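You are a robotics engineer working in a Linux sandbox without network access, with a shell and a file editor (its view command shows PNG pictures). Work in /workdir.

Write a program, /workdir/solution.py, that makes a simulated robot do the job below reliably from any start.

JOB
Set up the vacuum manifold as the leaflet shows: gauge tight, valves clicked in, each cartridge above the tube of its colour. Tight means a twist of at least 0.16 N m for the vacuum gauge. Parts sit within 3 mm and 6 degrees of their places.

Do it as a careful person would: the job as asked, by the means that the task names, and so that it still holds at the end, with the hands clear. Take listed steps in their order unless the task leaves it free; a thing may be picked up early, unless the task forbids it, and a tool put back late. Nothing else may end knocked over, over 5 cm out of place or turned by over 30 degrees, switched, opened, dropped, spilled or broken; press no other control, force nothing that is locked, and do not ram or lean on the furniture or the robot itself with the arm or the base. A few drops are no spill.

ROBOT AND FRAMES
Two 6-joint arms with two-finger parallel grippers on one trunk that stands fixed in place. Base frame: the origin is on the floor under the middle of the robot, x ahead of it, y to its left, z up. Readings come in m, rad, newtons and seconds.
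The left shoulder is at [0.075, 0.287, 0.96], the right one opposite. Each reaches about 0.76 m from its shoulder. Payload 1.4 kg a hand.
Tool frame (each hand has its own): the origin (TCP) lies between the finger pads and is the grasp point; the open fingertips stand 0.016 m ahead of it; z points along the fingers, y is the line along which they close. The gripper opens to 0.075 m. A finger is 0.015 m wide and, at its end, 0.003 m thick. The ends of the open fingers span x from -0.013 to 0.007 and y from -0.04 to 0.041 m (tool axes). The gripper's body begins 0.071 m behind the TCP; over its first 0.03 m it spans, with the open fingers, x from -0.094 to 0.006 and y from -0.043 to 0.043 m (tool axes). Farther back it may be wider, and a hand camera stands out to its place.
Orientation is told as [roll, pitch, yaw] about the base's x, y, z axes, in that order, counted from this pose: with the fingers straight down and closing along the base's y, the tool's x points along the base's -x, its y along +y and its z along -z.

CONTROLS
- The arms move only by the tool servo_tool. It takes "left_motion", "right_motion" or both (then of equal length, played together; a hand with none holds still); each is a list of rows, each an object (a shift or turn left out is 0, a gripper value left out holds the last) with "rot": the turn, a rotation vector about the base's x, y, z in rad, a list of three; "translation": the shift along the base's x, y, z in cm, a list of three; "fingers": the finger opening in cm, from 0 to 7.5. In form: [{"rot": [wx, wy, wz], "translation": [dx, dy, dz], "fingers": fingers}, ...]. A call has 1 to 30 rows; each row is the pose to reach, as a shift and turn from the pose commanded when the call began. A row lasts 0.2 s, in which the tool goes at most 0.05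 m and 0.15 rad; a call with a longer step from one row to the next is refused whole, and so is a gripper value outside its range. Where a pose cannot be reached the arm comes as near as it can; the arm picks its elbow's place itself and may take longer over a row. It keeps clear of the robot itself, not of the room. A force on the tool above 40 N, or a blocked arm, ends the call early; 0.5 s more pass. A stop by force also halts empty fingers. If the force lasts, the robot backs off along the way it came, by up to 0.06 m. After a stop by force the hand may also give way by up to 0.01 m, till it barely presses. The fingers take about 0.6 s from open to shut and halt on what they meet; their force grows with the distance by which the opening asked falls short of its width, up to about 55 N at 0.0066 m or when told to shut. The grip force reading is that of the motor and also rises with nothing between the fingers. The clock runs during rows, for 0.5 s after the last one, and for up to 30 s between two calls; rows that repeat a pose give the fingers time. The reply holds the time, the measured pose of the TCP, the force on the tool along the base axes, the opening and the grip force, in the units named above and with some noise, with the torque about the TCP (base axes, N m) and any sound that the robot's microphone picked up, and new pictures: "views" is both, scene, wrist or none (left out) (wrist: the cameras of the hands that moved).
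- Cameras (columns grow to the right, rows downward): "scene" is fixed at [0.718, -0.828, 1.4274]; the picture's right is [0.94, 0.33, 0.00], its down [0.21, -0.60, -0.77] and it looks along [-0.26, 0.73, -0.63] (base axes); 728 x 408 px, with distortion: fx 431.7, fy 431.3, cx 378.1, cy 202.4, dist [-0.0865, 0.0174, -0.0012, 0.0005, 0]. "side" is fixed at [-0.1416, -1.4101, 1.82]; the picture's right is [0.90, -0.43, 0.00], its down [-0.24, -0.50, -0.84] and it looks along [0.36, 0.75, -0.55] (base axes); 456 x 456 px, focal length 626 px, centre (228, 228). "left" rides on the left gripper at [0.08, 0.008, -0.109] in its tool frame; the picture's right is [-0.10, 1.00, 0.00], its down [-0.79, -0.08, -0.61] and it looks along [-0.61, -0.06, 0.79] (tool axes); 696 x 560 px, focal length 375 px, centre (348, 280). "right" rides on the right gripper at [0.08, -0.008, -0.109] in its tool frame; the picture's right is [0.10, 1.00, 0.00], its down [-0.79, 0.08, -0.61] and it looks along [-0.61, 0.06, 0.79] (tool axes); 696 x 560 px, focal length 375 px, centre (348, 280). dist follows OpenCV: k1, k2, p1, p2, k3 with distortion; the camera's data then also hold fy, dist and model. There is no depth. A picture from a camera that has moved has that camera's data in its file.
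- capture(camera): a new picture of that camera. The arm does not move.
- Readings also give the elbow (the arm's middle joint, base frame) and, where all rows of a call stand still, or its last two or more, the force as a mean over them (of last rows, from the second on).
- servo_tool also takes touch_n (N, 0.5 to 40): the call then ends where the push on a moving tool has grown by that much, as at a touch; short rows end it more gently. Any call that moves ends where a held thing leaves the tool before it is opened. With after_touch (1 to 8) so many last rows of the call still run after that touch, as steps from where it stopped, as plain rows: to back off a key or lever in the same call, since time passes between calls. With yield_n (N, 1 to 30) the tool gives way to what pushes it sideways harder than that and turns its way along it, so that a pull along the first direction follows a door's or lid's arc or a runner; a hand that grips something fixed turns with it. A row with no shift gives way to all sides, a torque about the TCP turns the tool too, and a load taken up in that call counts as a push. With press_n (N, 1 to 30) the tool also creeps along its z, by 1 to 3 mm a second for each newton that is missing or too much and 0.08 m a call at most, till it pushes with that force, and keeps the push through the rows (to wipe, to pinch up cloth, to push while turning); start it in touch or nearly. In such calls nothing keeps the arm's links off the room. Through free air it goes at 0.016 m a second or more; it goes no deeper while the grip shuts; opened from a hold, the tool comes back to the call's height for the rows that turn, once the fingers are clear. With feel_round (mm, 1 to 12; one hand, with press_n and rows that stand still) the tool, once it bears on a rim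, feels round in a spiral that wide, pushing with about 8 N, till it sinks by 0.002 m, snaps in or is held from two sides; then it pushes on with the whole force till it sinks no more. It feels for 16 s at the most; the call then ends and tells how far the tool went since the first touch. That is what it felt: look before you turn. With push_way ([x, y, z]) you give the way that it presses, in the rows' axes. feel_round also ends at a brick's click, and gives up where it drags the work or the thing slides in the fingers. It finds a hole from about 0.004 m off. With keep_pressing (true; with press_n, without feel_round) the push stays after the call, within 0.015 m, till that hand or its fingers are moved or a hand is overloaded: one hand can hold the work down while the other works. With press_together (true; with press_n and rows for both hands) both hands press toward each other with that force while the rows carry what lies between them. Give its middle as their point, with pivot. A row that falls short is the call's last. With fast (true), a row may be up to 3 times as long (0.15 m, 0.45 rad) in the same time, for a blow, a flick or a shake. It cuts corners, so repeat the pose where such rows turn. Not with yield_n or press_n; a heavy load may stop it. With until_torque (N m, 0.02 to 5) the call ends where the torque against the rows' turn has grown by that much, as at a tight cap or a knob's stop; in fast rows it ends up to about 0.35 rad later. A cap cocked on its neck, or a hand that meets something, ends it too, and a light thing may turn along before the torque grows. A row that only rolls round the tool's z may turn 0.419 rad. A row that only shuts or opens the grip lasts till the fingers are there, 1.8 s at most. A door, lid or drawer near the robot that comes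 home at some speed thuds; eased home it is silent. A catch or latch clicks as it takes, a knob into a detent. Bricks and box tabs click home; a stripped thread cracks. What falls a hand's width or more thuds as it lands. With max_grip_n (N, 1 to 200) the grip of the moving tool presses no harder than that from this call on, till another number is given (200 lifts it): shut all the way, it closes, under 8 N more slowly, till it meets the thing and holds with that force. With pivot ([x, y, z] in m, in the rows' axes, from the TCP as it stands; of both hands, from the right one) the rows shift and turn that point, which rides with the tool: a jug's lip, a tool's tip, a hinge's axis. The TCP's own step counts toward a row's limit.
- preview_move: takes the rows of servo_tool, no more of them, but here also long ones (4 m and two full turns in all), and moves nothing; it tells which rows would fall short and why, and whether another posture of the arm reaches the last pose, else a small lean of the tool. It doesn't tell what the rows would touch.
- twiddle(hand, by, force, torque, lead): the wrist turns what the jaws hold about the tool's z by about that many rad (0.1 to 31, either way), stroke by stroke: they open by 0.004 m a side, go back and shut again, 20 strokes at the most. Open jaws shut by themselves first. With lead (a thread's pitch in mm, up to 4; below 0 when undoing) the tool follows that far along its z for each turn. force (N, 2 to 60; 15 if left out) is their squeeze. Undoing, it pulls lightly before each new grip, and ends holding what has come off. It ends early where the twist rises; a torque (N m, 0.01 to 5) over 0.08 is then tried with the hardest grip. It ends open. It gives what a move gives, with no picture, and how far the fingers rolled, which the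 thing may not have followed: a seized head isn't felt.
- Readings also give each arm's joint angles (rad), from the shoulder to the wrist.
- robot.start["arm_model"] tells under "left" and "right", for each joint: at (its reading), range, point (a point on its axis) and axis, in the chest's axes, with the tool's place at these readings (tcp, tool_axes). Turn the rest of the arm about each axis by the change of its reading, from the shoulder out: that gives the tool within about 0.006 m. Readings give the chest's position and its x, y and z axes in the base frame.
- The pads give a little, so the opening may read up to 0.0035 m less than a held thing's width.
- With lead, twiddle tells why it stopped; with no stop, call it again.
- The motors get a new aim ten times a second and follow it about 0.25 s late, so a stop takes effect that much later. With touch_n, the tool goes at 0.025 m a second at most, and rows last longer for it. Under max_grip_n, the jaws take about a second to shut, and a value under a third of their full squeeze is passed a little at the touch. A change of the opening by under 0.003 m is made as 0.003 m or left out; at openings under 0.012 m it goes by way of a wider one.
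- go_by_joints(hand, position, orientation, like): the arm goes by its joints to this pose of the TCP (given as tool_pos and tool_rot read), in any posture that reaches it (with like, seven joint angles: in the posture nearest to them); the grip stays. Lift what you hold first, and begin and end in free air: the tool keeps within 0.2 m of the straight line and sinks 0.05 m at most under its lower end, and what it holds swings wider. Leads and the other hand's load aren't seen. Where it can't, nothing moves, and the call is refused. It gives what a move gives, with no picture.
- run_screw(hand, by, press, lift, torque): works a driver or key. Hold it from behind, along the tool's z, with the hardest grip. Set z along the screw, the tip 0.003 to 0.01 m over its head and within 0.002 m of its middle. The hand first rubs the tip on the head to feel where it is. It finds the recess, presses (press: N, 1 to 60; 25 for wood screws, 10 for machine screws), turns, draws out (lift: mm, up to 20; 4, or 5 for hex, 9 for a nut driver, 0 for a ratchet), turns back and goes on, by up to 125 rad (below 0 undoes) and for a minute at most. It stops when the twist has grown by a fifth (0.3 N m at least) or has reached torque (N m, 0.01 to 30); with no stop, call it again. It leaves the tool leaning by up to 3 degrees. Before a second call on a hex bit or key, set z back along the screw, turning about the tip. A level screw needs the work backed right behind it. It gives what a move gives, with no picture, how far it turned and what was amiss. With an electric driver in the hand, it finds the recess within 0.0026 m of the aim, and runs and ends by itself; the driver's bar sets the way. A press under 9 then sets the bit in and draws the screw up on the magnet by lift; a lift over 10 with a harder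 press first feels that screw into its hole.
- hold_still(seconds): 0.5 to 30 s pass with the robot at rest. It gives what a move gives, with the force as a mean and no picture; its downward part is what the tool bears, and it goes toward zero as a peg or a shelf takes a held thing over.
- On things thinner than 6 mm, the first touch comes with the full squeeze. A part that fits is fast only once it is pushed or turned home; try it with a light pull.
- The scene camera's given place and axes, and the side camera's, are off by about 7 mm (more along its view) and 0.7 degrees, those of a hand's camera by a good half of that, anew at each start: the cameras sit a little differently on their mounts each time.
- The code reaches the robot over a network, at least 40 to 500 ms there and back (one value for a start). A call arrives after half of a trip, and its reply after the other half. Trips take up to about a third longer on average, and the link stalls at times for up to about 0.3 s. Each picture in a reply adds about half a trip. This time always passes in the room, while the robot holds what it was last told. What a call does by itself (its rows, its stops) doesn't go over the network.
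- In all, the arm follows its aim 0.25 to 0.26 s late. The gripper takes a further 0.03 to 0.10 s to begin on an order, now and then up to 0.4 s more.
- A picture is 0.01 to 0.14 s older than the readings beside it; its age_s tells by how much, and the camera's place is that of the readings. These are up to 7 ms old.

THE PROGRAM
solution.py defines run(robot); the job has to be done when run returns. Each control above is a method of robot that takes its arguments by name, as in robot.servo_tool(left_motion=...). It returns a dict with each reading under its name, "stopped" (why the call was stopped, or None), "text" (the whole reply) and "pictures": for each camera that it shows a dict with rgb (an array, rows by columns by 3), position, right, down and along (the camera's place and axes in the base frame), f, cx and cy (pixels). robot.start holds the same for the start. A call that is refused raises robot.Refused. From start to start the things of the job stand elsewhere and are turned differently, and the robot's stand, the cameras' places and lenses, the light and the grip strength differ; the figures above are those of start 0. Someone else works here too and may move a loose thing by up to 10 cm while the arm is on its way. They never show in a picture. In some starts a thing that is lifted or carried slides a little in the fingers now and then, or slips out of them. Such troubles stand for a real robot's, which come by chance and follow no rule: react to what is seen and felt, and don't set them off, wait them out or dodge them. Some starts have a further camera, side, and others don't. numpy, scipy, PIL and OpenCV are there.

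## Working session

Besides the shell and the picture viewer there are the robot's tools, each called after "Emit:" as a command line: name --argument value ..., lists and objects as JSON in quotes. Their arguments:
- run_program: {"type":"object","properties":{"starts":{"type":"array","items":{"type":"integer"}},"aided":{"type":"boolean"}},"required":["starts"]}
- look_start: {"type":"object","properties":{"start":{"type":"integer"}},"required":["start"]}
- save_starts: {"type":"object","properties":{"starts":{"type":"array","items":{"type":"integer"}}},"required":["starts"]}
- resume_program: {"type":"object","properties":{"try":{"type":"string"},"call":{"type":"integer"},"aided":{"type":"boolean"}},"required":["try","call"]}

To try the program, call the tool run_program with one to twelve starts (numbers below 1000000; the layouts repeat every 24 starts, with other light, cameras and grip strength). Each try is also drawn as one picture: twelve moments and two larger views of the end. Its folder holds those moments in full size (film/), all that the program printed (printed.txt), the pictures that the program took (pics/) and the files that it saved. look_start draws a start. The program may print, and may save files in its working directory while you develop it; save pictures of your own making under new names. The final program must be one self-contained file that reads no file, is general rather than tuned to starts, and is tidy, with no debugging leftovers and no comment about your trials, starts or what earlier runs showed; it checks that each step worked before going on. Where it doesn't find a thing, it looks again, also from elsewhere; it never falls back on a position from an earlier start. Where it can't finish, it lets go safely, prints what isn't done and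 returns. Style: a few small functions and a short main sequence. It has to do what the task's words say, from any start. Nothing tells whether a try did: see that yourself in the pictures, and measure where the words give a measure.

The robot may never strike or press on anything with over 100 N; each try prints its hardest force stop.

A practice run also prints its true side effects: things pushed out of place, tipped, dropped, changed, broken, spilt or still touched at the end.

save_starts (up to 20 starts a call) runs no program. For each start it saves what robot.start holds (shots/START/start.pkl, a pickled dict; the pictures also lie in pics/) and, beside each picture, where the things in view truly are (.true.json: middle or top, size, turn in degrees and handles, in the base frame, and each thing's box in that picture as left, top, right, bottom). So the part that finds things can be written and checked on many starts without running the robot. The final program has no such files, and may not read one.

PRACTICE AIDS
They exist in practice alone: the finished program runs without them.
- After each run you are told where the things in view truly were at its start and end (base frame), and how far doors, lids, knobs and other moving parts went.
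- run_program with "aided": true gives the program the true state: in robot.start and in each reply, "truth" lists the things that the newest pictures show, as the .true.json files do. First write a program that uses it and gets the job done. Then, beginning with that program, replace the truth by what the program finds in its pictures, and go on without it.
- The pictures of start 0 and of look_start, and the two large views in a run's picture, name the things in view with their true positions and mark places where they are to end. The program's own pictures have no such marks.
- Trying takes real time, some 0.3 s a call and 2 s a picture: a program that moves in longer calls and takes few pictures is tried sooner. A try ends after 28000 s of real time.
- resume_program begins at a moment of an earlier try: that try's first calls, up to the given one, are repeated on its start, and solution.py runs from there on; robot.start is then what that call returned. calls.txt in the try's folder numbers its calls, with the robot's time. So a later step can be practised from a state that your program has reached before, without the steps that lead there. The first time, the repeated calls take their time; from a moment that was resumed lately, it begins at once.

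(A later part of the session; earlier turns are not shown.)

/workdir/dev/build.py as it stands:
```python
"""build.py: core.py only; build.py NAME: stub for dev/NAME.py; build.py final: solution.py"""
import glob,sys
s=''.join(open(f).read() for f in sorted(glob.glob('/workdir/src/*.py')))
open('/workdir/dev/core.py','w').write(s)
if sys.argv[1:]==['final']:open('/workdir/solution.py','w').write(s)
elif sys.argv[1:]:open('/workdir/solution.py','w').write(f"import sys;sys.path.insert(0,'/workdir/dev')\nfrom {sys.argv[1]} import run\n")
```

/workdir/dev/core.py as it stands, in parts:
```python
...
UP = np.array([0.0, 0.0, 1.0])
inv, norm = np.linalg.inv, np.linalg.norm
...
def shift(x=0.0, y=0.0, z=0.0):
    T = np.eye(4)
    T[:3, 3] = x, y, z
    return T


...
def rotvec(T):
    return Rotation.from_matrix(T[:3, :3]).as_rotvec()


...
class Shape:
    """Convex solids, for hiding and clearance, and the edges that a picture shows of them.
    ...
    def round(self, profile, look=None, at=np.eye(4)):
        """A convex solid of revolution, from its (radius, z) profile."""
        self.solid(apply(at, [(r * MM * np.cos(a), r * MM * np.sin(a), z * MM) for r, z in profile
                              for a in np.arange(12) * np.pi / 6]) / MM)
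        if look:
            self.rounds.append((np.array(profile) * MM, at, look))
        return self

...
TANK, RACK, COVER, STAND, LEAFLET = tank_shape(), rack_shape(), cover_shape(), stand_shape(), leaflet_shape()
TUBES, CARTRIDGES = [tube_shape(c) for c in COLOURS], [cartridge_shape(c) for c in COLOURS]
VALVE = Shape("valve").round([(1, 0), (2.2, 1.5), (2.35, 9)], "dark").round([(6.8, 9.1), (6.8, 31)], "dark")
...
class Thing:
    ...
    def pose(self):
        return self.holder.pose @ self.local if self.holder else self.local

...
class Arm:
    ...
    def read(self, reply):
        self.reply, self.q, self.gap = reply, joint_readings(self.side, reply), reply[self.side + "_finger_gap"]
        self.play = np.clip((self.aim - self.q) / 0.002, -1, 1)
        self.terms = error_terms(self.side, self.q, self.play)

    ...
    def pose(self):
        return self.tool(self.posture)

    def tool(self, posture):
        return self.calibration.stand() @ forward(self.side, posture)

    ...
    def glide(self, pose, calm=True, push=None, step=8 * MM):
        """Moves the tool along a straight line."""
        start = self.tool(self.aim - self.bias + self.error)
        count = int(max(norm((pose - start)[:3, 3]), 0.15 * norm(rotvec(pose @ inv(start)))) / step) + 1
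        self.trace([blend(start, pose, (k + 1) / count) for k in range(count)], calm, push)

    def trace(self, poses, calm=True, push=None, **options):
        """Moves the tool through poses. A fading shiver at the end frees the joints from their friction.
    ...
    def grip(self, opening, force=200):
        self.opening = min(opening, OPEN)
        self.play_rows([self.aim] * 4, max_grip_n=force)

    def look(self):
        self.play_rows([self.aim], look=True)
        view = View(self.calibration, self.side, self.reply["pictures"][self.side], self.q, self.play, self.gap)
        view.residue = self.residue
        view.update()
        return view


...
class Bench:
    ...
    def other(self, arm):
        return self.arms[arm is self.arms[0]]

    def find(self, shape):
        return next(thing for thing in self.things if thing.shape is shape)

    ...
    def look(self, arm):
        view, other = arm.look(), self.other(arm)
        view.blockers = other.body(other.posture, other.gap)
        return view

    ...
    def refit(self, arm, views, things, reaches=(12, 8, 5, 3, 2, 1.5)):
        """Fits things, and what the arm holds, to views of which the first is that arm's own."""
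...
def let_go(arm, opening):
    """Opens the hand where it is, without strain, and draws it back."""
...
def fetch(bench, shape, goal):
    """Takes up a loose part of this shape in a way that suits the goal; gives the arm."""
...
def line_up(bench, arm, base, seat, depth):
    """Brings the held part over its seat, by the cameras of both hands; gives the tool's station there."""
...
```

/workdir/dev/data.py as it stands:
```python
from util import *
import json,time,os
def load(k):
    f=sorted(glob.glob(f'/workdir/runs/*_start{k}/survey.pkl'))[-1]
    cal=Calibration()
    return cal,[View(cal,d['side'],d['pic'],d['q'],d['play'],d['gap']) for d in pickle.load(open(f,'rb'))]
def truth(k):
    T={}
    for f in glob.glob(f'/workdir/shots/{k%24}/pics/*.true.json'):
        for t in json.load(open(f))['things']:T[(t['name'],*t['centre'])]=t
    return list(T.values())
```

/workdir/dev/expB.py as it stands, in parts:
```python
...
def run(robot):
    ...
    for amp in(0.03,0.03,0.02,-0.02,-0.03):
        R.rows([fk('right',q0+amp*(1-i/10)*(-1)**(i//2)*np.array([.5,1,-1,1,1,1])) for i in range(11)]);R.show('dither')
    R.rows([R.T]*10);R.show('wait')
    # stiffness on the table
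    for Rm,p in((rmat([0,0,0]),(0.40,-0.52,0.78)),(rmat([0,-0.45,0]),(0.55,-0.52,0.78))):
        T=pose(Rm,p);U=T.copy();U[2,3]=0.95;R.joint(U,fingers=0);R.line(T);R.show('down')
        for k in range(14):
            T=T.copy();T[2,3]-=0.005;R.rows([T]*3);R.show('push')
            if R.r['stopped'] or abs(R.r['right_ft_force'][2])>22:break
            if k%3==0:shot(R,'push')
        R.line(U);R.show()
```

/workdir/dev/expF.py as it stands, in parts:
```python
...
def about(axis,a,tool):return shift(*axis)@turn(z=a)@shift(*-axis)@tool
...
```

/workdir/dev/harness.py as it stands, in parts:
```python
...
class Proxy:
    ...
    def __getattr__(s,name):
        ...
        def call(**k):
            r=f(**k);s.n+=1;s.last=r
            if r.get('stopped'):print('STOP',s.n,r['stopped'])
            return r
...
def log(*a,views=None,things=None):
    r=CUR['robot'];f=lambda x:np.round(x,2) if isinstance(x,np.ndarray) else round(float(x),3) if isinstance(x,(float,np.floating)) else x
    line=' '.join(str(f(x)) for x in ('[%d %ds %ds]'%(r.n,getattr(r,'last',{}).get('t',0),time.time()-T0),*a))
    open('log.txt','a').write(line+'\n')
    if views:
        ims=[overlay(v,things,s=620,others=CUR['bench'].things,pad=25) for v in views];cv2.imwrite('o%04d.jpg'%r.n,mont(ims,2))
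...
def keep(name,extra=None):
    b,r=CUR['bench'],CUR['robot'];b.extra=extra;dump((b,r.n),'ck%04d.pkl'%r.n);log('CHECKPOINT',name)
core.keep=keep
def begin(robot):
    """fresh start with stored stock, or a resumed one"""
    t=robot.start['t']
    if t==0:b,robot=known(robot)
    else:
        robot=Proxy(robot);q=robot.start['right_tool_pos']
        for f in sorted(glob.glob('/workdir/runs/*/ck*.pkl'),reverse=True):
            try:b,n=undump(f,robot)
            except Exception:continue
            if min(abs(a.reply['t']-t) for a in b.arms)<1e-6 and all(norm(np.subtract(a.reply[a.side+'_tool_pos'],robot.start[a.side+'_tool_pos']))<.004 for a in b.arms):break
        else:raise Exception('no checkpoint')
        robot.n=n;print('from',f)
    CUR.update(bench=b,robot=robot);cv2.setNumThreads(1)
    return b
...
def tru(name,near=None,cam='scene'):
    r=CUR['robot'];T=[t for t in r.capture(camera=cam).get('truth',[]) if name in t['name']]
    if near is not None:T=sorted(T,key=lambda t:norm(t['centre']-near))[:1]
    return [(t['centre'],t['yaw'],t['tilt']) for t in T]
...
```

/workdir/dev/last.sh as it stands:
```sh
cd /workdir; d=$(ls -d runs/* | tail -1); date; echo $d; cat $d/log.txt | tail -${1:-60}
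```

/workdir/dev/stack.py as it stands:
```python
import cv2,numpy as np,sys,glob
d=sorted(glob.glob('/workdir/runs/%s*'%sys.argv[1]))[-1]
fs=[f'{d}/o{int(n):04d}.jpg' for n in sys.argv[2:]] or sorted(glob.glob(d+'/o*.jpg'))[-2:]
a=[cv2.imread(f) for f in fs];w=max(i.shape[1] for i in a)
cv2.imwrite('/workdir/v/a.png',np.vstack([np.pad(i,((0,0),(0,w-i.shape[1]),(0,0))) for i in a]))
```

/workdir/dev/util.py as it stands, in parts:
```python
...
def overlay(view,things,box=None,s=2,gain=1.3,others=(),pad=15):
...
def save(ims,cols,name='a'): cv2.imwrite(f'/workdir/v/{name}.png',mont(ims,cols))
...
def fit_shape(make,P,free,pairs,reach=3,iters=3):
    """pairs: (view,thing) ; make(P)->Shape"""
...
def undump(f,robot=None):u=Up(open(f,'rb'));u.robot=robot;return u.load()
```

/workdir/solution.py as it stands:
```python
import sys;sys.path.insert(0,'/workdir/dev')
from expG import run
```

```bash
cd /workdir; bash dev/last.sh 250 | cut -c1-420
```

```text
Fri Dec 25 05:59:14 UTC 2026
runs/026_start10
[312 779s 405s]   settle [ 0.22 -1.46  0.98]
[313 782s 408s]   settle [-0.04 -0.85  1.62]
[314 785s 411s]   settle [0.01 0.29 0.01]
[315 0s 413s] [([0.394, -0.012, 0.88], 61.0, 0)] [0.01 0.29 0.01]
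[316 788s 417s] grip 5
[318 0s 423s] 1.37 lag [ 0.04 -0.21  0.78] [0.2  0.04 0.46] tq [0.05, -0.03, 0.09] F 6.7 dq [-0.01 -0.31  0.76 -0.11 -0.07 -0.08] [] (54.0, 0)
[320 0s 428s] 1.24 lag [ 0.14 -0.19  0.36] [ 0.21 -0.4   0.66] tq [-0.01, 0.0, 0.08] F 6.5 dq [-0.15 -0.01  0.1  -0.01 -0.15 -0.1 ] [] (47.0, 0)
[322 0s 433s] 1.11 lag [-0.15 -0.43  0.51] [ 0.4  -0.22  0.5 ] tq [-0.02, 0.05, 0.08] F 6.8 dq [-0.22 -0.22  0.52 -0.07 -0.14 -0.08] [] (40.0, 0)
[324 0s 439s] 0.98 lag [-1.   -1.05  0.39] [ 0.17 -0.12  0.33] tq [0.02, 0.05, 0.05] F 6.5 dq [-0.26 -0.03  0.23 -0.04 -0.09 -0.08] [] (33.0, 0)
[326 0s 444s] 0.85 lag [-0.39 -0.55  0.31] [ 0.17 -0.18  0.67] tq [0.02, 0.03, 0.06] F 7.2 dq [-0.18  0.02  0.12 -0.02 -0.12 -0.11] [] (26.0, 0)
[328 0s 450s] 0.72 lag [-1.25 -1.26 -0.2 ] [ 0.27 -0.12  0.41] tq [-0.03, -0.04, 0.04] F 6.6 dq [-0.38 -0.07  0.12 -0.02 -0.12 -0.09] [] (18.0, 0)
[329 800s 454s] grip 8
[331 0s 459s] 0.59 lag [-0.91 -0.74 -0.01] [ 0.17 -0.11  0.34] tq [-0.04, 0.02, 0.07] F 6.6 dq [-0.2   0.07 -0.04 -0.   -0.09 -0.07] [] (11.0, 0)
[333 0s 465s] 0.46 lag [-0.49 -0.06 -0.05] [ 0.04 -0.13  0.54] tq [0.03, -0.01, 0.07] F 6.1 dq [-0.04  0.27 -0.43  0.05 -0.08 -0.09] [] (4.0, 0)
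[335 0s 471s] 0.33 lag [-0.72 -0.17 -0.03] [ 0.32 -0.19  0.33] tq [-0.05, 0.04, 0.1] F 6.5 dq [-0.18  0.15 -0.14  0.   -0.11 -0.06] [] (-3.0, 0)
[336 806s 475s] grip 12
[338 0s 481s] 0.20 lag [-0.96  0.05 -0.06] [ 0.29 -0.04  0.65] tq [-0.05, 0.07, 0.0] F 10.1 dq [-0.14  0.25 -0.31  0.02 -0.11 -0.13] [] (-10.0, 0)
[340 0s 487s] 0.07 lag [-1.66 -0.02 -0.06] [ 0.38 -0.06  0.5 ] tq [-0.04, 0.04, 0.07] F 10.2 dq [-0.24  0.36 -0.45  0.02 -0.11 -0.12] [] (-18.0, 0)
[342 0s 494s] -0.06 lag [-0.75  1.07 -0.31] [0.28 0.28 0.26] tq [-0.05, -0.17, 0.06] F 9.9 dq [ 0.07 -0.03  0.08 -0.05 -0.03 -0.04] [] (-26.0, 0)
[343 813s 498s] grip 18
[345 0s 504s] -0.19 lag [-1.17  0.73 -0.39] [0.19 0.05 0.66] tq [0.09, 0.16, 0.07] F 15.3 dq [-0.    0.53 -0.93  0.08 -0.06 -0.13] [] (-33.0, 0)
[347 0s 510s] -0.32 lag [-2.18 -0.82 -0.25] [0.2  0.02 0.32] tq [-0.01, -0.02, 0.07] F 16.0 dq [-0.27  0.45 -0.76  0.07 -0.05 -0.12] [] (-40.0, 0)
[349 0s 516s] -0.45 lag [-1.3   0.42 -0.47] [ 0.29 -0.12  0.41] tq [-0.04, 0.09, 0.05] F 15.8 dq [-0.07  0.6  -1.07  0.09 -0.07 -0.11] [] (-48.0, 0)
[349 0s 516s] CHECKPOINT tight
```

```bash
cd /workdir/dev; export OMP_NUM_THREADS=1; cat > expG.py <<'E'
from expF import *
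def run(robot):
    b=begin(robot);r=CUR['robot'];put,hi,lo,a=b.extra;arm=b.arms[0];axis=put.part[:3,3]
    def step(d,n=3,**o):
        nonlocal a
        arm.trace([about(axis,a-d*(k+1)/n,put.tool) for k in range(n)],False,**o);a-=d
        want=about(axis,a,put.tool);x=arm.reply
        s=[l for l in x['text'].split('\n') if 'sound' in l or 'heard' in l]
        log('%.2f'%a,'lag',(arm.pose-want)[:3,3]*1e3,np.degrees(rotvec(arm.pose@inv(want))),'tq',x['left_wrist_torque'],'F',x['left_grasp_force'],s,tru('gauge')[0][1:])
        return x['left_wrist_torque'][2]
    def back():
        nonlocal a
        arm.grip(.046);arm.trace([about(axis,t,put.tool) for t in np.arange(a,hi+.01,.1)]);a=hi
    back();arm.grip(0,5)
    for k in range(14):
        if a<lo+.3:back();arm.grip(0,5)
        if step(.3)>.14:break
    core.keep('touch',(put,hi,lo,a))
    for f,n in (5,2),(9,2),(12,2),(18,2),(25,2),(35,2),(200,4):
        if a<lo+.2:back()
        arm.grip(0,f);log('grip',f)
        for k in range(n):step(.1)
E
python3 build.py expG
```

```text
(no output)
```

Emit:
resume_program --try "026_start10" --call 349 --aided true

```text
start 10: the program crashed; ended at 818 s after 0 calls; force stops 0; side effects: vm gauge is still touched; picture: runs/027_start10/film.png
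truly, at the start (base frame, m): collection rack middle [0.381, 0.114, 0.786], turned -96.0 degrees; manifold cover middle [0.537, 0.405, 0.765], turned -93.0 degrees; collection tube middle [0.495, -0.24, 0.783], turned -90.0 degrees; sorbent cartridge middle [0.61, -0.104, 0.748], turned -25.0 degrees; collection tube middle [0.495, -0.12, 0.783], turned -90.0 degrees; sorbent cartridge middle [0.366, -0.142, 0.748], turned -41.0 degrees; collection tube middle [0.495, -0.28, 0.783], turned -90.0 degrees; sorbent cartridge middle [0.632, -0.178, 0.748], turned 13.0 degrees; collection tube middle [0.495, -0.16, 0.783], turned -90.0 degrees; sorbent cartridge middle [0.404, -0.049, 0.748], turned -45.0 degrees; collection tube middle [0.495, -0.2, 0.783], turned -90.0 degrees; sorbent cartridge middle [0.404, -0.356, 0.748], turned 0.0 degrees; vacuum gauge middle [0.397, 0.381, 0.755], turned -71.0 degrees; flow valve middle [0.496, -0.331, 0.747], turned 158.0 degrees; flow valve middle [0.637, 0.086, 0.747], turned -24.0 degrees; flow valve middle [0.593, -0.364, 0.747], turned 9.0 degrees
truly, at the end (base frame, m): collection rack middle [0.396, 0.1, 0.797], turned -91.0 degrees; manifold cover middle [0.395, 0.098, 0.849], turned -91.0 degrees; sorbent cartridge middle [0.61, -0.104, 0.748], turned -25.0 degrees; sorbent cartridge middle [0.366, -0.142, 0.748], turned -41.0 degrees; sorbent cartridge middle [0.632, -0.178, 0.748], turned 13.0 degrees; sorbent cartridge middle [0.372, 0.445, 0.748], turned 105.0 degrees; sorbent cartridge middle [0.404, -0.356, 0.748], turned 0.0 degrees; vacuum gauge middle [0.393, -0.012, 0.88], turned -48.0 degrees; flow valve middle [0.496, -0.331, 0.747], turned 158.0 degrees; flow valve middle [0.637, 0.086, 0.747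], turned -24.0 degrees; flow valve middle [0.593, -0.364, 0.747], turned 9.0 degrees; flow valve middle [0.36, -0.228, 0.747], turned -155.0 degrees; flow valve middle [0.594, -0.19, 0.747], turned -85.0 degrees; manifold tank middle [0.395, 0.084, 0.794], turned -91.0 degrees; parts holder middle [0.495, -0.2, 0.75], turned -90.0 degrees; leaflet middle [0.803, 0.084, 0.873], turned -99.0 degrees
Traceback (most recent call last):
  File "/workdir/dev/expG.py", line 3, in run
    b=begin(robot);r=CUR['robot'];put,hi,lo,a=b.extra;arm=b.arms[0];axis=put.part[:3,3]
  File "/workdir/dev/harness.py", line 40, in begin
    else:raise Exception('no checkpoint')
         ^^^^^^^^^^^^^^^^^^^^^^^^^^^^^^^^
Exception: no checkpoint
```

```bash
cd /workdir; bash dev/last.sh 250 | cut -c1-420
```

```text
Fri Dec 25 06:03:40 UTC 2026
runs/027_start10cat: runs/027_start10/log.txt: No such file or directory
```

```bash
cd /workdir/dev; export OMP_NUM_THREADS=1; python3 - <<'E'
s=open('harness.py').read()
s=s.replace("def begin(robot):","def begin(robot,ck=None):").replace("    t=robot.start['t']\n    if t==0:","    t=robot.start.get('t',-1)\n    if ck:robot=Proxy(robot);b,robot.n=undump(glob.glob('/workdir/runs/%s_*/ck%s.pkl'%tuple(ck.split('/')))[0],robot)\n    elif t==0:")
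s=s.replace("r=f(**k);s.n+=1;s.last=r","r=f(**k);s.n+=1;s.last=r if 't' in r else s.last")
open('harness.py','w').write(s)
E
sed -i "s/b=begin(robot);r=CUR/b=begin(robot,'026\/0349');r=CUR/" expG.py
```

```text
(no output)
```

Emit:
resume_program --try "026_start10" --call 349 --aided true

```text
start 10: the program ran to its end; ended at 888 s after 58 calls; force stops 0; side effects: vm gauge is still touched; picture: runs/028_start10/film.png
truly, at the start (base frame, m): collection rack middle [0.381, 0.114, 0.786], turned -96.0 degrees; manifold cover middle [0.537, 0.405, 0.765], turned -93.0 degrees; collection tube middle [0.495, -0.24, 0.783], turned -90.0 degrees; sorbent cartridge middle [0.61, -0.104, 0.748], turned -25.0 degrees; collection tube middle [0.495, -0.12, 0.783], turned -90.0 degrees; sorbent cartridge middle [0.366, -0.142, 0.748], turned -41.0 degrees; collection tube middle [0.495, -0.28, 0.783], turned -90.0 degrees; sorbent cartridge middle [0.632, -0.178, 0.748], turned 13.0 degrees; collection tube middle [0.495, -0.16, 0.783], turned -90.0 degrees; sorbent cartridge middle [0.404, -0.049, 0.748], turned -45.0 degrees; collection tube middle [0.495, -0.2, 0.783], turned -90.0 degrees; sorbent cartridge middle [0.404, -0.356, 0.748], turned 0.0 degrees; vacuum gauge middle [0.397, 0.381, 0.755], turned -71.0 degrees; flow valve middle [0.496, -0.331, 0.747], turned 158.0 degrees; flow valve middle [0.637, 0.086, 0.747], turned -24.0 degrees; flow valve middle [0.593, -0.364, 0.747], turned 9.0 degrees
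truly, at the end (base frame, m): collection rack middle [0.396, 0.1, 0.797], turned -91.0 degrees; manifold cover middle [0.395, 0.099, 0.849], turned -91.0 degrees; sorbent cartridge middle [0.61, -0.104, 0.748], turned -25.0 degrees; sorbent cartridge middle [0.366, -0.142, 0.748], turned -41.0 degrees; sorbent cartridge middle [0.632, -0.178, 0.748], turned 13.0 degrees; sorbent cartridge middle [0.372, 0.445, 0.748], turned 105.0 degrees; sorbent cartridge middle [0.404, -0.356, 0.748], turned 0.0 degrees; vacuum gauge middle [0.393, -0.011, 0.879], turned -149.0 degrees; flow valve middle [0.496, -0.331, 0.747], turned 158.0 degrees; flow valve middle [0.637, 0.086, 0.747], turned -24.0 degrees; flow valve middle [0.593, -0.364, 0.747], turned 9.0 degrees; flow valve middle [0.36, -0.228, 0.747], turned -155.0 degrees; flow valve middle [0.594, -0.19, 0.747], turned -85.0 degrees; manifold tank middle [0.395, 0.084, 0.794], turned -91.0 degrees; parts holder middle [0.495, -0.2, 0.75], turned -90.0 degrees; leaflet middle [0.803, 0.084, 0.873], turned -99.0 degrees
```

```bash
cd /workdir; bash dev/last.sh 250 | cut -c1-420
```

```text
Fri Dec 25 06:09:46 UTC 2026
runs/028_start10
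[355 831s 31s] 1.20 lag [-0.72 -1.33  0.27] [ 0.31 -0.12  0.46] tq [-0.08, 0.05, 0.09] F 6.9 [] (-61.0, 0)
[357 833s 39s] 0.90 lag [ 0.53 -0.59  0.54] [0.1  0.02 0.22] tq [0.04, 0.01, 0.1] F 6.7 [] (-78.0, 0)
[359 834s 46s] 0.60 lag [ 0.09 -0.49  0.18] [-0.29 -0.19  0.24] tq [-0.01, 0.02, 0.08] F 6.5 [] (-95.0, 0)
[361 836s 53s] 0.30 lag [-0.76 -0.75 -0.03] [-0.05  0.04  0.34] tq [-0.01, 0.03, 0.03] F 6.7 [] (-112.0, 0)
[363 838s 61s] -0.00 lag [-1.42  0.42  0.01] [ 0.26 -0.2   0.58] tq [0.01, 0.06, 0.1] F 7.1 [] (-124.0, 0)
[365 839s 69s] -0.30 lag [-0.15  2.47  0.35] [0.55 0.24 1.43] tq [0.08, 0.03, 0.17] F 7.5 [] (-134.0, 0)
[365 839s 69s] CHECKPOINT touch
[366 841s 74s] grip 5
[368 842s 80s] -0.40 lag [-0.93  1.6  -0.03] [0.58 0.41 1.07] tq [0.02, 0.01, 0.1] F 7.0 [] (-134.0, 0)
[370 844s 88s] -0.50 lag [-1.63  0.09  0.17] [0.18 0.25 0.34] tq [-0.02, -0.01, 0.06] F 6.6 [] (-134.0, 0)
[374 857s 112s] grip 9
[376 858s 119s] 1.40 lag [-0.84 -1.07  1.21] [ 0.08 -0.29  1.06] tq [-0.01, -0.04, 0.12] F 11.3 [] (-134.0, 0)
[378 860s 127s] 1.30 lag [0.91 0.58 1.28] [0.23 0.14 1.41] tq [0.0, -0.01, 0.18] F 11.1 [] (-137.0, 0)
[379 862s 132s] grip 12
[381 863s 139s] 1.20 lag [ 0.6  -0.04  1.27] [ 0.05 -0.2   1.77] tq [0.05, 0.06, 0.32] F 11.3 [] (-139.0, 0)
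[383 865s 145s] 1.10 lag [ 0.77 -0.91  1.14] [0.21 0.02 1.36] tq [-0.01, 0.04, 0.22] F 11.9 [] (-141.0, 0)
[384 867s 151s] grip 18
[386 868s 158s] 1.00 lag [ 0.82 -0.75  1.09] [0.13 0.14 1.82] tq [0.06, -0.06, 0.27] F 16.1 [] (-145.0, 0)
[388 870s 164s] 0.90 lag [ 0.51 -1.1   1.24] [ 0.11 -0.08  1.73] tq [-0.09, 0.03, 0.23] F 15.3 [] (-145.0, 0)
[389 871s 169s] grip 25
[391 873s 175s] 0.80 lag [ 0.37 -1.11  1.1 ] [-0.03  0.01  2.45] tq [-0.06, -0.03, 0.33] F 25.8 [] (-149.0, 0)
[393 874s 181s] 0.70 lag [-0.47 -0.57  0.96] [-0.18  0.3   2.74] tq [0.09, 0.01, 0.39] F 25.1 [] (-149.0, 0)
[394 876s 187s] grip 35
[396 877s 193s] 0.60 lag [-0.13 -1.49  0.96] [-0.3   0.4   4.33] tq [0.15, -0.01, 0.71] F 33.5 [] (-149.0, 0)
[398 879s 199s] 0.50 lag [-0.75 -0.36  0.96] [-0.29  0.54  3.85] tq [0.06, -0.01, 0.59] F 34.6 [] (-149.0, 0)
[399 881s 204s] grip 200
[401 882s 209s] 0.40 lag [-0.39 -0.9   0.9 ] [0.03 0.29 2.74] tq [0.16, -0.17, 0.55] F 53.0 [] (-149.0, 0)
[403 884s 217s] 0.30 lag [-0.94 -0.55  1.24] [0.07 0.41 3.54] tq [0.16, -0.17, 0.57] F 51.7 [] (-149.0, 0)
[405 886s 223s] 0.20 lag [-0.66 -0.99  1.19] [0.1  0.86 4.78] tq [0.1, -0.17, 0.85] F 53.6 [] (-149.0, 0)
[407 887s 228s] 0.10 lag [-1.19  0.29  1.1 ] [0.3  0.74 3.74] tq [0.05, -0.1, 0.54] F 53.9 [] (-149.0, 0)
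```

```bash
cd /workdir/dev; export OMP_NUM_THREADS=1; cat > expH.py <<'E'
from expF import *
def extra(x):return [l for l in x['text'].split('\n') if not l.startswith(('t:','left','right','chest','truth'))]
def insert(b,shape,base,seat,depth,forces):
    arm=fetch(b,shape,base.pose@seat);core.keep('held');part=arm.held
    put=line_up(b,arm,base,seat,depth);core.keep('lined',put);log('tool z',put.tool[:3,2],arm.posture)
    tip=part.local[:3,3]
    def rep(s):log(s,(part.pose-put.part)[:3,3]*1e3,np.degrees(rotvec(part.pose@inv(put.part))),'F',arm.reply[arm.side+'_ft_force'],'bias',arm.bias,extra(arm.reply))
    arm.glide(shift(z=depth+.001)@put.tool,step=.004);rep('above')
    arm.glide(shift(z=.002)@put.tool,step=.003);rep('down')
    arm.glide(put.tool,push=(-2*UP,tip));rep('2N')
    if (part.pose-put.part)[2,3]<depth-.002:
      for F in forces:
        arm.glide(put.tool,False,(-F*UP,tip));rep(F)
        if 'click' in arm.reply['text']:break
    arm.glide(arm.pose,False);rep('rest')
    b.refit(arm,v:=[b.look(arm),b.look(b.other(arm))],[base]);log('in',part.match,(inv(base.pose)@part.pose)[:3,3]*1e3,views=v,things=[part,base])
    let_go(arm,put.opening);part.local,part.holder=seat,base
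    log(tru(shape.name.split()[-1],part.centre),tru('cover'));arm.look();core.keep('mounted')
    return part
def run(robot):
    b=begin(robot,'028/0365');r=CUR['robot'];put,hi,lo,a=b.extra;arm=b.arms[0];cover=b.find(COVER);g=arm.held
    let_go(arm,.05);g.local,g.holder=shift(.11,0,.042),cover
    v=insert(b,VALVE,cover,shift(-.06,0,.042),.009,(4,6,8,10,12,15,18,22,26))
    insert(b,CARTRIDGES[0],v,shift(z=.021),.010,(4,6,8,10,12,15,18))
E
python3 build.py expH
```

```text
(no output)
```

Emit:
resume_program --try "028_start10" --call 365 --aided true

```text
start 10: the program ran to its end; ended at 1013 s after 83 calls; force stops 0; side effects: none; picture: runs/029_start10/film.png
truly, at the start (base frame, m): collection rack middle [0.381, 0.114, 0.786], turned -96.0 degrees; manifold cover middle [0.537, 0.405, 0.765], turned -93.0 degrees; collection tube middle [0.495, -0.24, 0.783], turned -90.0 degrees; sorbent cartridge middle [0.61, -0.104, 0.748], turned -25.0 degrees; collection tube middle [0.495, -0.12, 0.783], turned -90.0 degrees; sorbent cartridge middle [0.366, -0.142, 0.748], turned -41.0 degrees; collection tube middle [0.495, -0.28, 0.783], turned -90.0 degrees; sorbent cartridge middle [0.632, -0.178, 0.748], turned 13.0 degrees; collection tube middle [0.495, -0.16, 0.783], turned -90.0 degrees; sorbent cartridge middle [0.404, -0.049, 0.748], turned -45.0 degrees; collection tube middle [0.495, -0.2, 0.783], turned -90.0 degrees; sorbent cartridge middle [0.404, -0.356, 0.748], turned 0.0 degrees; vacuum gauge middle [0.397, 0.381, 0.755], turned -71.0 degrees; flow valve middle [0.496, -0.331, 0.747], turned 158.0 degrees; flow valve middle [0.637, 0.086, 0.747], turned -24.0 degrees; flow valve middle [0.593, -0.364, 0.747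], turned 9.0 degrees
truly, at the end (base frame, m): collection rack middle [0.396, 0.1, 0.797], turned -91.0 degrees; manifold cover middle [0.395, 0.098, 0.848], turned -91.0 degrees; sorbent cartridge middle [0.397, 0.158, 0.922], turned -133.0 degrees; sorbent cartridge middle [0.366, -0.142, 0.748], turned -41.0 degrees; sorbent cartridge middle [0.632, -0.178, 0.748], turned 13.0 degrees; sorbent cartridge middle [0.372, 0.445, 0.748], turned 105.0 degrees; sorbent cartridge middle [0.404, -0.356, 0.748], turned 0.0 degrees; vacuum gauge middle [0.393, -0.012, 0.879], turned -134.0 degrees; flow valve middle [0.496, -0.331, 0.747], turned 158.0 degrees; flow valve middle [0.397, 0.158, 0.881], turned 92.0 degrees; flow valve middle [0.593, -0.364, 0.747], turned 9.0 degrees; flow valve middle [0.36, -0.228, 0.747], turned -155.0 degrees; flow valve middle [0.594, -0.19, 0.747], turned -85.0 degrees; manifold tank middle [0.395, 0.084, 0.794], turned -91.0 degrees; parts holder middle [0.495, -0.2, 0.75], turned -90.0 degrees; leaflet middle [0.803, 0.084, 0.873], turned -99.0 degrees
```

```bash
cd /workdir; bash dev/last.sh 250 | cut -c1-330
```

```text
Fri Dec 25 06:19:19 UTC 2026
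runs/029_start10
[368 844s 65s] plan valve left 1.553 [ 0.  0. 21.] 0.617 0.173
[370 852s 74s]   settle [-0.23  0.35  0.07]
[371 853s 76s] spot 0.977 44 [-0.48 -1.29  0.  ] [-0.   -0.   -0.23]
[373 858s 82s]   settle [ 0.12 -1.3  -0.64]
[374 860s 85s] grip 12.7 [ 0.33 -0.68 -0.65]
[376 862s 91s] in hand 12.7 0.849 32 [-0.79 -0.17 -0.51] [ 0.11 -0.65 -0.02]
[376 862s 91s] CHECKPOINT held
[378 871s 108s]   settle [ 0.51 -0.23  0.73]
[381 878s 125s] line up 0.707 0.684 [-1.41 -0.17  1.24] [0.2  0.48 0.65] [ 1.48 -0.52  0.97  1.11 -1.63  2.74]
[382 882s 133s]   settle [-0.12  0.94  0.13]
[383 885s 140s]   settle [ 0.22 -1.4   0.46]
[384 888s 146s]   settle [ 0.37  1.07 -0.25]
[384 888s 146s] CHECKPOINT lined
[384 888s 146s] tool z [-0.04 -0.82 -0.57] [-0.05  0.55  1.88  0.87  0.62  1.39]
[385 892s 152s] above [-0.46  0.42 10.74] [-0.05 -0.1  -0.13] F [-0.2, 0.7, -0.9] bias [-0.  0. -0.  0. -0. -0.] []
[386 895s 162s] down [1.23 1.54 2.92] [0.04 0.05 0.28] F [0.3, 0.0, -0.3] bias [-0.  0. -0.  0. -0. -0.] []
[387 898s 170s] 2N [0.91 0.7  0.89] [-0.04 -0.    0.07] F [-1.5, -1.3, 3.0] bias [-0.    0.01  0.   -0.01  0.03 -0.  ] []
[388 899s 173s] 4 [ 1.18  1.4  -0.14] [ 0.19 -0.32  0.01] F [0.7, 0.3, 3.9] bias [-0.    0.02  0.01 -0.01  0.07 -0.01] []
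[389 900s 175s] 6 [ 1.93  2.9  -1.06] [ 0.39 -0.35  0.19] F [-0.6, -0.2, 7.3] bias [-0.    0.02  0.01 -0.02  0.1  -0.01] []
[390 901s 177s] 8 [ 2.09  3.47 -1.49] [ 0.5  -0.41  0.18] F [-1.4, -0.8, 7.7] bias [-0.    0.03  0.01 -0.03  0.13 -0.01] []
[391 902s 180s] 10 [ 1.91  3.33 -1.7 ] [ 0.62 -0.46  0.1 ] F [-0.6, -1.5, 9.9] bias [-0.    0.04  0.02 -0.04  0.17 -0.01] []
[392 903s 183s] 12 [ 1.08  1.03 -2.02] [ 0.74 -0.57 -0.33] F [1.3, 1.1, 12.5] bias [-0.    0.05  0.02 -0.04  0.2  -0.01] []
[393 904s 186s] 15 [ 1.26  2.2  -2.56] [ 0.86 -0.69 -0.37] F [0.4, 0.0, 14.7] bias [-0.    0.06  0.03 -0.05  0.25 -0.01] []
[394 905s 189s] 18 [ 1.6   2.96 -3.18] [ 0.97 -0.85 -0.35] F [0.5, 0.2, 18.4] bias [-0.    0.07  0.03 -0.07  0.3  -0.01] []
[395 906s 192s] 22 [ 1.16  3.04 -4.7 ] [ 1.26 -1.02 -0.45] F [0.5, 1.3, 21.3] bias [-0.    0.09  0.04 -0.08  0.37 -0.02] ['heard: snap']
[396 907s 195s] 26 [ 1.9   5.33 -5.25] [ 1.49 -0.97 -0.24] F [-0.5, -0.2, 25.2] bias [-0.    0.1   0.05 -0.1   0.43 -0.02] []
[397 908s 200s] rest [ 1.18  1.66 -0.07] [-0.07 -0.75 -0.2 ] F [1.4, -0.6, 0.3] bias [-0.  0. -0.  0. -0. -0.] []
[399 910s 209s] in 0.725 [-60.76   0.95  39.47]
[404 915s 218s] [([0.396, 0.159, 0.881], 92.0, 0)] [([0.395, 0.099, 0.848], -91.0, 0)]
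[405 917s 220s] CHECKPOINT mounted
[405 917s 220s] plan red cartridge right 2.671 [ 0.  0. 26.] 0.617 0.318
[407 924s 230s]   settle [1.01 0.18 1.29]
[408 925s 232s] spot 0.712 126 [-2.71 -4.23  0.01] [-0.    0.    0.22]
[410 930s 237s]   settle [-1.11  1.61 -1.51]
[411 934s 240s]   settle [ 2.58 -1.37  4.17]
[412 937s 244s]   settle [-0.67 -1.13 -2.09]
[413 938s 247s] grip 13.4 [-0.95 -0.01 -1.79]
[415 941s 252s] in hand 13.4 0.48 139 [ 0.2   0.22 -3.76] [-0.27  0.28 -0.42]
[415 941s 252s] CHECKPOINT held
[418 953s 276s]   settle [-0.2   0.68  1.83]
[421 964s 302s] line up 0.514 1.0 [-5.   -0.51 -5.9 ] [-0.33 -0.66  0.06] [ 5.89  6.82  1.01 -2.2   3.45  0.39]
[422 967s 309s]   settle [-1.26  0.46 -2.43]
[423 970s 316s]   settle [ 0.02 -0.38  3.02]
[424 974s 322s]   settle [-0.44  1.72  0.14]
[426 975s 328s] line up 0.507 1.0 [ 0.76  1.66 -0.58] [-0.1  -0.13 -0.17] [ 3.87  5.75  1.01 -1.82  3.23  0.09]
[427 979s 333s]   settle [-0.4  -2.07 -3.55]
[428 982s 339s]   settle [ 1.5   0.49 -1.32]
[429 985s 344s]   settle [-2.06  1.72  1.29]
[429 985s 344s] CHECKPOINT lined
[429 985s 344s] tool z [-0.38  0.73 -0.57] [0.62 1.05 0.85 1.04 0.62 1.82]
[430 989s 351s] above [ 1.55  0.01 14.59] [ 0.13 -0.47 -0.01] F [-0.8, -1.0, -0.1] bias [-0.   -0.   -0.01  0.01 -0.   -0.  ] []
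[431 992s 359s] down [ 0.16 -0.02  3.89] [ 0.14 -0.28  0.15] F [-1.7, -1.7, -0.1] bias [-0.   -0.   -0.01  0.01 -0.   -0.  ] []
[432 996s 367s] 2N [ 0.41 -0.4   1.76] [0.21 0.19 0.06] F [1.2, -0.2, 2.3] bias [-0.    0.01 -0.    0.01  0.03 -0.01] []
[433 996s 370s] 4 [ 2.88 -2.74  0.16] [ 0.08 -0.17 -0.31] F [-2.6, -1.3, 2.5] bias [-0.    0.03  0.01  0.02  0.07 -0.01] []
[434 997s 373s] 6 [ 0.51 -0.74 -0.67] [-0.16 -0.38  0.01] F [-0.2, -0.1, 5.6] bias [-0.    0.04  0.01  0.03  0.1  -0.01] []
[435 998s 377s] 8 [ 2.59 -2.56 -1.97] [-0.42 -0.38 -0.13] F [-3.4, -1.5, 6.9] bias [-0.    0.05  0.02  0.03  0.13 -0.01] []
[436 999s 380s] 10 [ 1.5  -1.74 -2.49] [-0.58 -0.57  0.  ] F [0.2, -0.3, 8.7] bias [-0.    0.06  0.03  0.04  0.17 -0.01] []
[437 1000s 383s] 12 [ 1.39 -1.78 -3.  ] [-0.68 -0.51  0.01] F [0.1, -0.7, 10.4] bias [-0.    0.08  0.03  0.04  0.2  -0.01] []
[438 1001s 385s] 15 [ 1.75 -2.8  -4.51] [-1.14 -0.56  0.04] F [-4.2, -1.4, 13.6] bias [-0.    0.1   0.04  0.05  0.25 -0.01] []
[439 1002s 389s] 18 [ 1.34 -2.4  -5.01] [-1.11 -0.76  0.03] F [1.9, 0.5, 17.7] bias [-0.    0.11  0.06  0.06  0.3  -0.02] []
[440 1004s 394s] rest [ 2.26 -1.31  7.93] [ 0.07 -0.74  0.15] F [2.8, 0.7, 0.3] bias [-0.   -0.   -0.01  0.01 -0.   -0.  ] []
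[442 1006s 402s] in 0.554 [ 1.03  0.56 23.57]
[447 1011s 415s] [([0.397, 0.158, 0.922], -133.0, 0)] [([0.395, 0.098, 0.848], -91.0, 0)]
[448 1013s 417s] CHECKPOINT mounted
```

```bash
cd /workdir; python3 dev/stack.py 029 381 426 442
```

```text
(no output)
```

View /workdir/v/a.png

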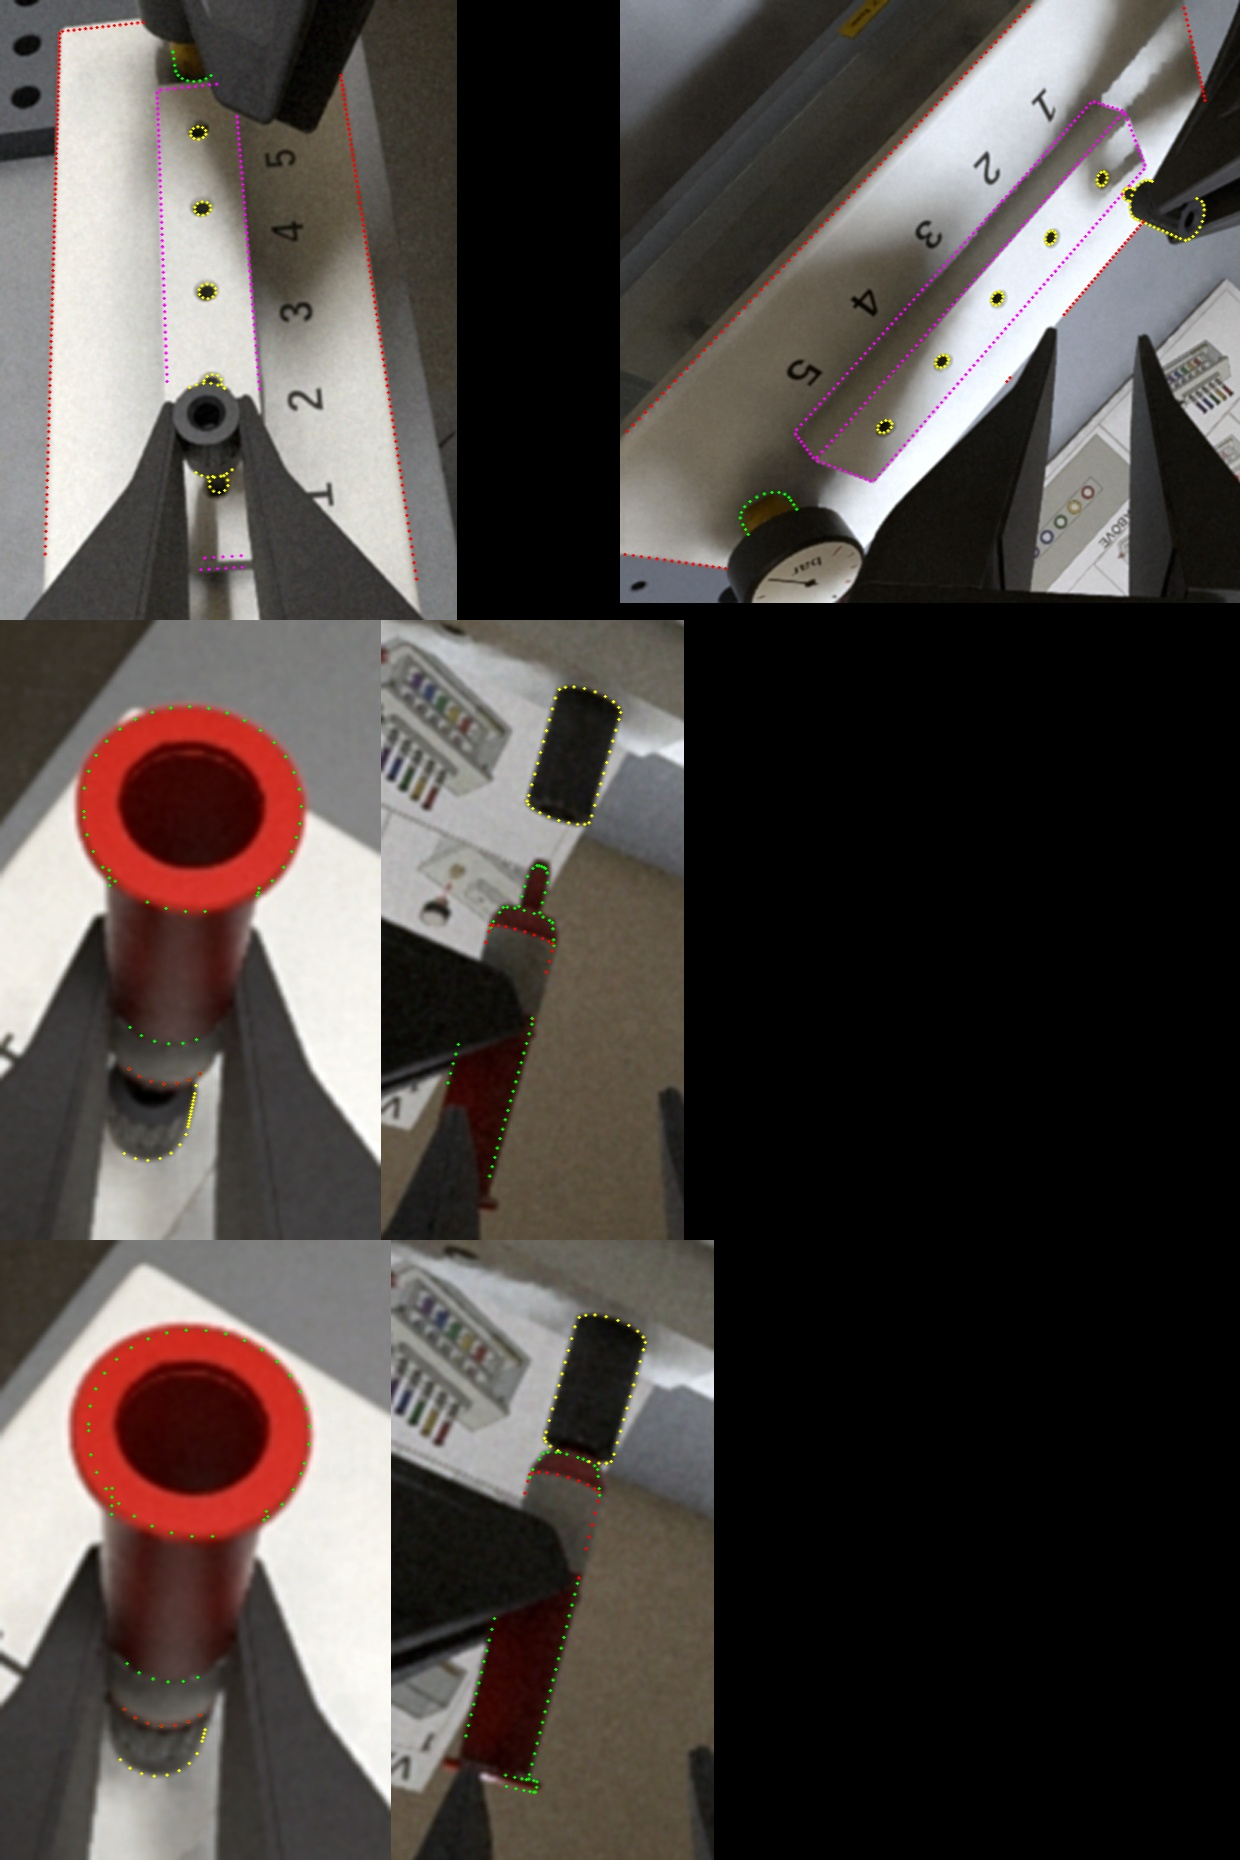

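```bash
cd /workdir/dev; export OMP_NUM_THREADS=1; cat > expI.py <<'E'
from expH import *
def run(robot):
    b=begin(robot,'029/0429');r=CUR['robot'];put=b.extra;arm=b.arms[1];part=arm.held;tip=part.local[:3,3]
    def rep(s):log(s,(part.pose-put.part)[:3,3]*1e3,np.degrees(rotvec(part.pose@inv(put.part))),'F',arm.reply[arm.side+'_ft_force'],extra(arm.reply))
    arm.glide(shift(z=.002)@put.tool,step=.003);rep('down')
    arm.glide(put.tool,push=(-2*UP,tip));rep('2N')
    for F in 5,8,11,14,17,20,23,26,29,32,28,24,20,16,12,8,4,2:
        arm.glide(put.tool,False,(-F*UP,tip));rep(F)
        if F in(5,32,2):log(tru('cartridge',part.centre),tru('cover'))
    for F in 0,-2,-4:
        arm.glide(put.tool,F==0,(-F*UP,tip));rep(F)
    log(tru('cartridge',part.centre),tru('cover'))
E
python3 build.py expI
cat > geo9.py <<'E'
from harness import *
CUR['record']=0
def make(P):
    c = Shape("red cartridge").round([(1, 0), (2.2, 1.5), (P['rs'], P['z0'])], 'red')
    c.round([(P['r0'], P['z0']+.3), (P['r'], P['z1'])], 'red').round([(P['r'], P['z1']), (P['r'], P['z2'])], "light")
    return c.round([(P['r'], P['z2']), (P['r'], P['zf'])], 'red').round([(P['rf'], P['zf']), (P['rf'], 73)], 'red')
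P=dict(rs=2.3,z0=10,r0=5.5,r=7,z1=14.6,z2=30.6,zf=71,rf=9.8)
D=[undump(f'../runs/029_start10/fit{n:04d}.pkl') for n in (421,426,442)]
for it in range(3):
    pairs=[]
    for b,arm,views,things,tr in D:
        h=arm.held;h.shape=make(P);b.refit(arm,views,things+[b.find(COVER)],(6,4,3,2,1.5));h.holder=views[0];print(h.match,h.local[:3,3]*1e3,(inv(things[0].pose)@h.pose)[:3,3]*1e3)
        pairs+=[(v,h) for v in views]
    fit_shape(make,P,list(P),pairs,4)
save([overlay(v,[t],s=500) for v,t in pairs],4)
E
(python3 geo9.py > geo9.log 2>&1 &)
```

```text
(no output)
```

Emit:
resume_program --try "029_start10" --call 429 --aided true

```text
start 10: the program crashed; ended at 1001 s after 11 calls; force stops 0; side effects: vm column red is still touched; picture: runs/030_start10/film.png
truly, at the start (base frame, m): collection rack middle [0.381, 0.114, 0.786], turned -96.0 degrees; manifold cover middle [0.537, 0.405, 0.765], turned -93.0 degrees; collection tube middle [0.495, -0.24, 0.783], turned -90.0 degrees; sorbent cartridge middle [0.61, -0.104, 0.748], turned -25.0 degrees; collection tube middle [0.495, -0.12, 0.783], turned -90.0 degrees; sorbent cartridge middle [0.366, -0.142, 0.748], turned -41.0 degrees; collection tube middle [0.495, -0.28, 0.783], turned -90.0 degrees; sorbent cartridge middle [0.632, -0.178, 0.748], turned 13.0 degrees; collection tube middle [0.495, -0.16, 0.783], turned -90.0 degrees; sorbent cartridge middle [0.404, -0.049, 0.748], turned -45.0 degrees; collection tube middle [0.495, -0.2, 0.783], turned -90.0 degrees; sorbent cartridge middle [0.404, -0.356, 0.748], turned 0.0 degrees; vacuum gauge middle [0.397, 0.381, 0.755], turned -71.0 degrees; flow valve middle [0.496, -0.331, 0.747], turned 158.0 degrees; flow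 valve middle [0.637, 0.086, 0.747], turned -24.0 degrees; flow valve middle [0.593, -0.364, 0.747], turned 9.0 degrees
truly, at the end (base frame, m): collection rack middle [0.396, 0.1, 0.797], turned -91.0 degrees; manifold cover middle [0.394, 0.099, 0.848], turned -91.0 degrees; sorbent cartridge middle [0.395, 0.158, 0.922], turned -132.0 degrees; sorbent cartridge middle [0.366, -0.142, 0.748], turned -41.0 degrees; sorbent cartridge middle [0.632, -0.178, 0.748], turned 13.0 degrees; sorbent cartridge middle [0.372, 0.445, 0.748], turned 105.0 degrees; sorbent cartridge middle [0.404, -0.356, 0.748], turned 0.0 degrees; vacuum gauge middle [0.393, -0.011, 0.879], turned -134.0 degrees; flow valve middle [0.496, -0.331, 0.747], turned 158.0 degrees; flow valve middle [0.395, 0.159, 0.881], turned 92.0 degrees; flow valve middle [0.593, -0.364, 0.747], turned 9.0 degrees; flow valve middle [0.36, -0.228, 0.747], turned -155.0 degrees; flow valve middle [0.594, -0.19, 0.747], turned -85.0 degrees; manifold tank middle [0.395, 0.084, 0.794], turned -91.0 degrees; parts holder middle [0.495, -0.2, 0.75], turned -90.0 degrees; leaflet middle [0.803, 0.084, 0.873], turned -99.0 degrees
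STOP 440 stopped in row 1 (right hand): the arm was blocked; the commanded pose is now the measured one
Traceback (most recent call last):
  File "/workdir/dev/expI.py", line 8, in run
    arm.glide(put.tool,False,(-F*UP,tip));rep(F)
    ~~~~~~~~~^^^^^^^^^^^^^^^^^^^^^^^^^^^^
  File "/workdir/dev/core.py", line 860, in glide
    self.trace([blend(start, pose, (k + 1) / count) for k in range(count)], calm, push)
    ~~~~~~~~~~^^^^^^^^^^^^^^^^^^^^^^^^^^^^^^^^^^^^^^^^^^^^^^^^^^^^^^^^^^^^^^^^^^^^^^^^^
  File "/workdir/dev/core.py", line 877, in trace
    self.play_rows(aims, **options)
    ~~~~~~~~~~~~~~^^^^^^^^^^^^^^^^^
  File "/workdir/dev/core.py", line 849, in play_rows
    raise Trouble(f"the {self.side} arm was stopped: {reply['stopped']}")
core.Trouble: the right arm was stopped: stopped in row 1 (right hand): the arm was blocked; the commanded pose is now the measured one
```

```bash
cd /workdir; bash dev/last.sh 250 | cut -c1-330; cat dev/geo9.log
```

```text
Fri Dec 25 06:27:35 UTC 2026
runs/030_start10
[430 990s 269s] down [ 0.64 -0.96  2.27] [-0.05 -0.02 -0.02] F [1.1, 0.1, -0.5] []
[431 993s 277s] 2N [ 0.15 -0.21  1.62] [-0.14 -0.03  0.08] F [-1.0, -0.2, 1.8] []
[432 994s 279s] 5 [ 1.88 -1.96 -0.39] [-0.56 -0.37  0.04] F [0.8, -0.3, 4.3] []
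[434 994s 283s] [([0.396, 0.159, 0.922], -133.0, 2)] [([0.395, 0.098, 0.848], -91.0, 0)]
[435 995s 285s] 8 [ 2.22 -1.88 -1.8 ] [-0.64 -0.58  0.09] F [-1.3, -0.1, 7.7] []
[436 996s 289s] 11 [ 2.54 -2.52 -2.9 ] [-0.74 -0.42 -0.05] F [-2.7, -2.9, 9.5] []
[437 997s 292s] 14 [ 2.31 -2.25 -3.29] [-0.63 -0.76 -0.02] F [1.7, 0.4, 13.2] []
[438 998s 295s] 17 [ 1.22 -1.89 -5.12] [-1.04 -0.63  0.21] F [-0.9, 0.2, 15.9] []
[439 999s 298s] 20 [ 0.95 -1.88 -6.13] [-1.14 -0.57  0.23] F [-0.7, 0.0, 19.5] []
0.5596116639394294 [-27.1602   0.3132  26.5775] [-3.5122 -2.5385 36.9505]
0.5702721158231363 [-27.2832   0.1245  26.0839] [ 0.365   1.9554 42.3206]
0.6283777843592699 [-27.5671   0.4527  26.3663] [ 1.043   1.1012 23.5937]
{'rs': 2.8, 'z0': 10.02, 'r0': 5.84, 'r': 7.11, 'z1': 14.74, 'z2': 30.88, 'zf': 71.23, 'rf': 9.76} med 0.52 550
0.5783114302854808 [-27.1257   0.7573  26.2379] [-3.7151 -2.154  36.9563]
0.5950649712957303 [-27.246    0.0927  25.922 ] [ 0.5659  1.9929 42.2443]
0.6551237314417402 [-27.6724   0.9665  26.307 ] [ 0.9664  1.5935 23.2963]
{'rs': 2.46, 'z0': 10.05, 'r0': 6.05, 'r': 7.06, 'z1': 14.77, 'z2': 30.9, 'zf': 71.32, 'rf': 9.76} med 0.46 545
0.5779360487416898 [-27.0365   0.8471  26.4059] [-3.93   -2.1478 36.7877]
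0.5806880530753642 [-27.1172   0.0712  26.0584] [ 0.3215  1.8388 42.1927]
0.6246974110117486 [-27.6256   1.0857  26.3084] [ 0.8878  1.6507 23.2132]
{'rs': 2.15, 'z0': 10.33, 'r0': 6.36, 'r': 7.04, 'z1': 14.79, 'z2': 30.7, 'zf': 71.37, 'rf': 9.76} med 0.41 547
```

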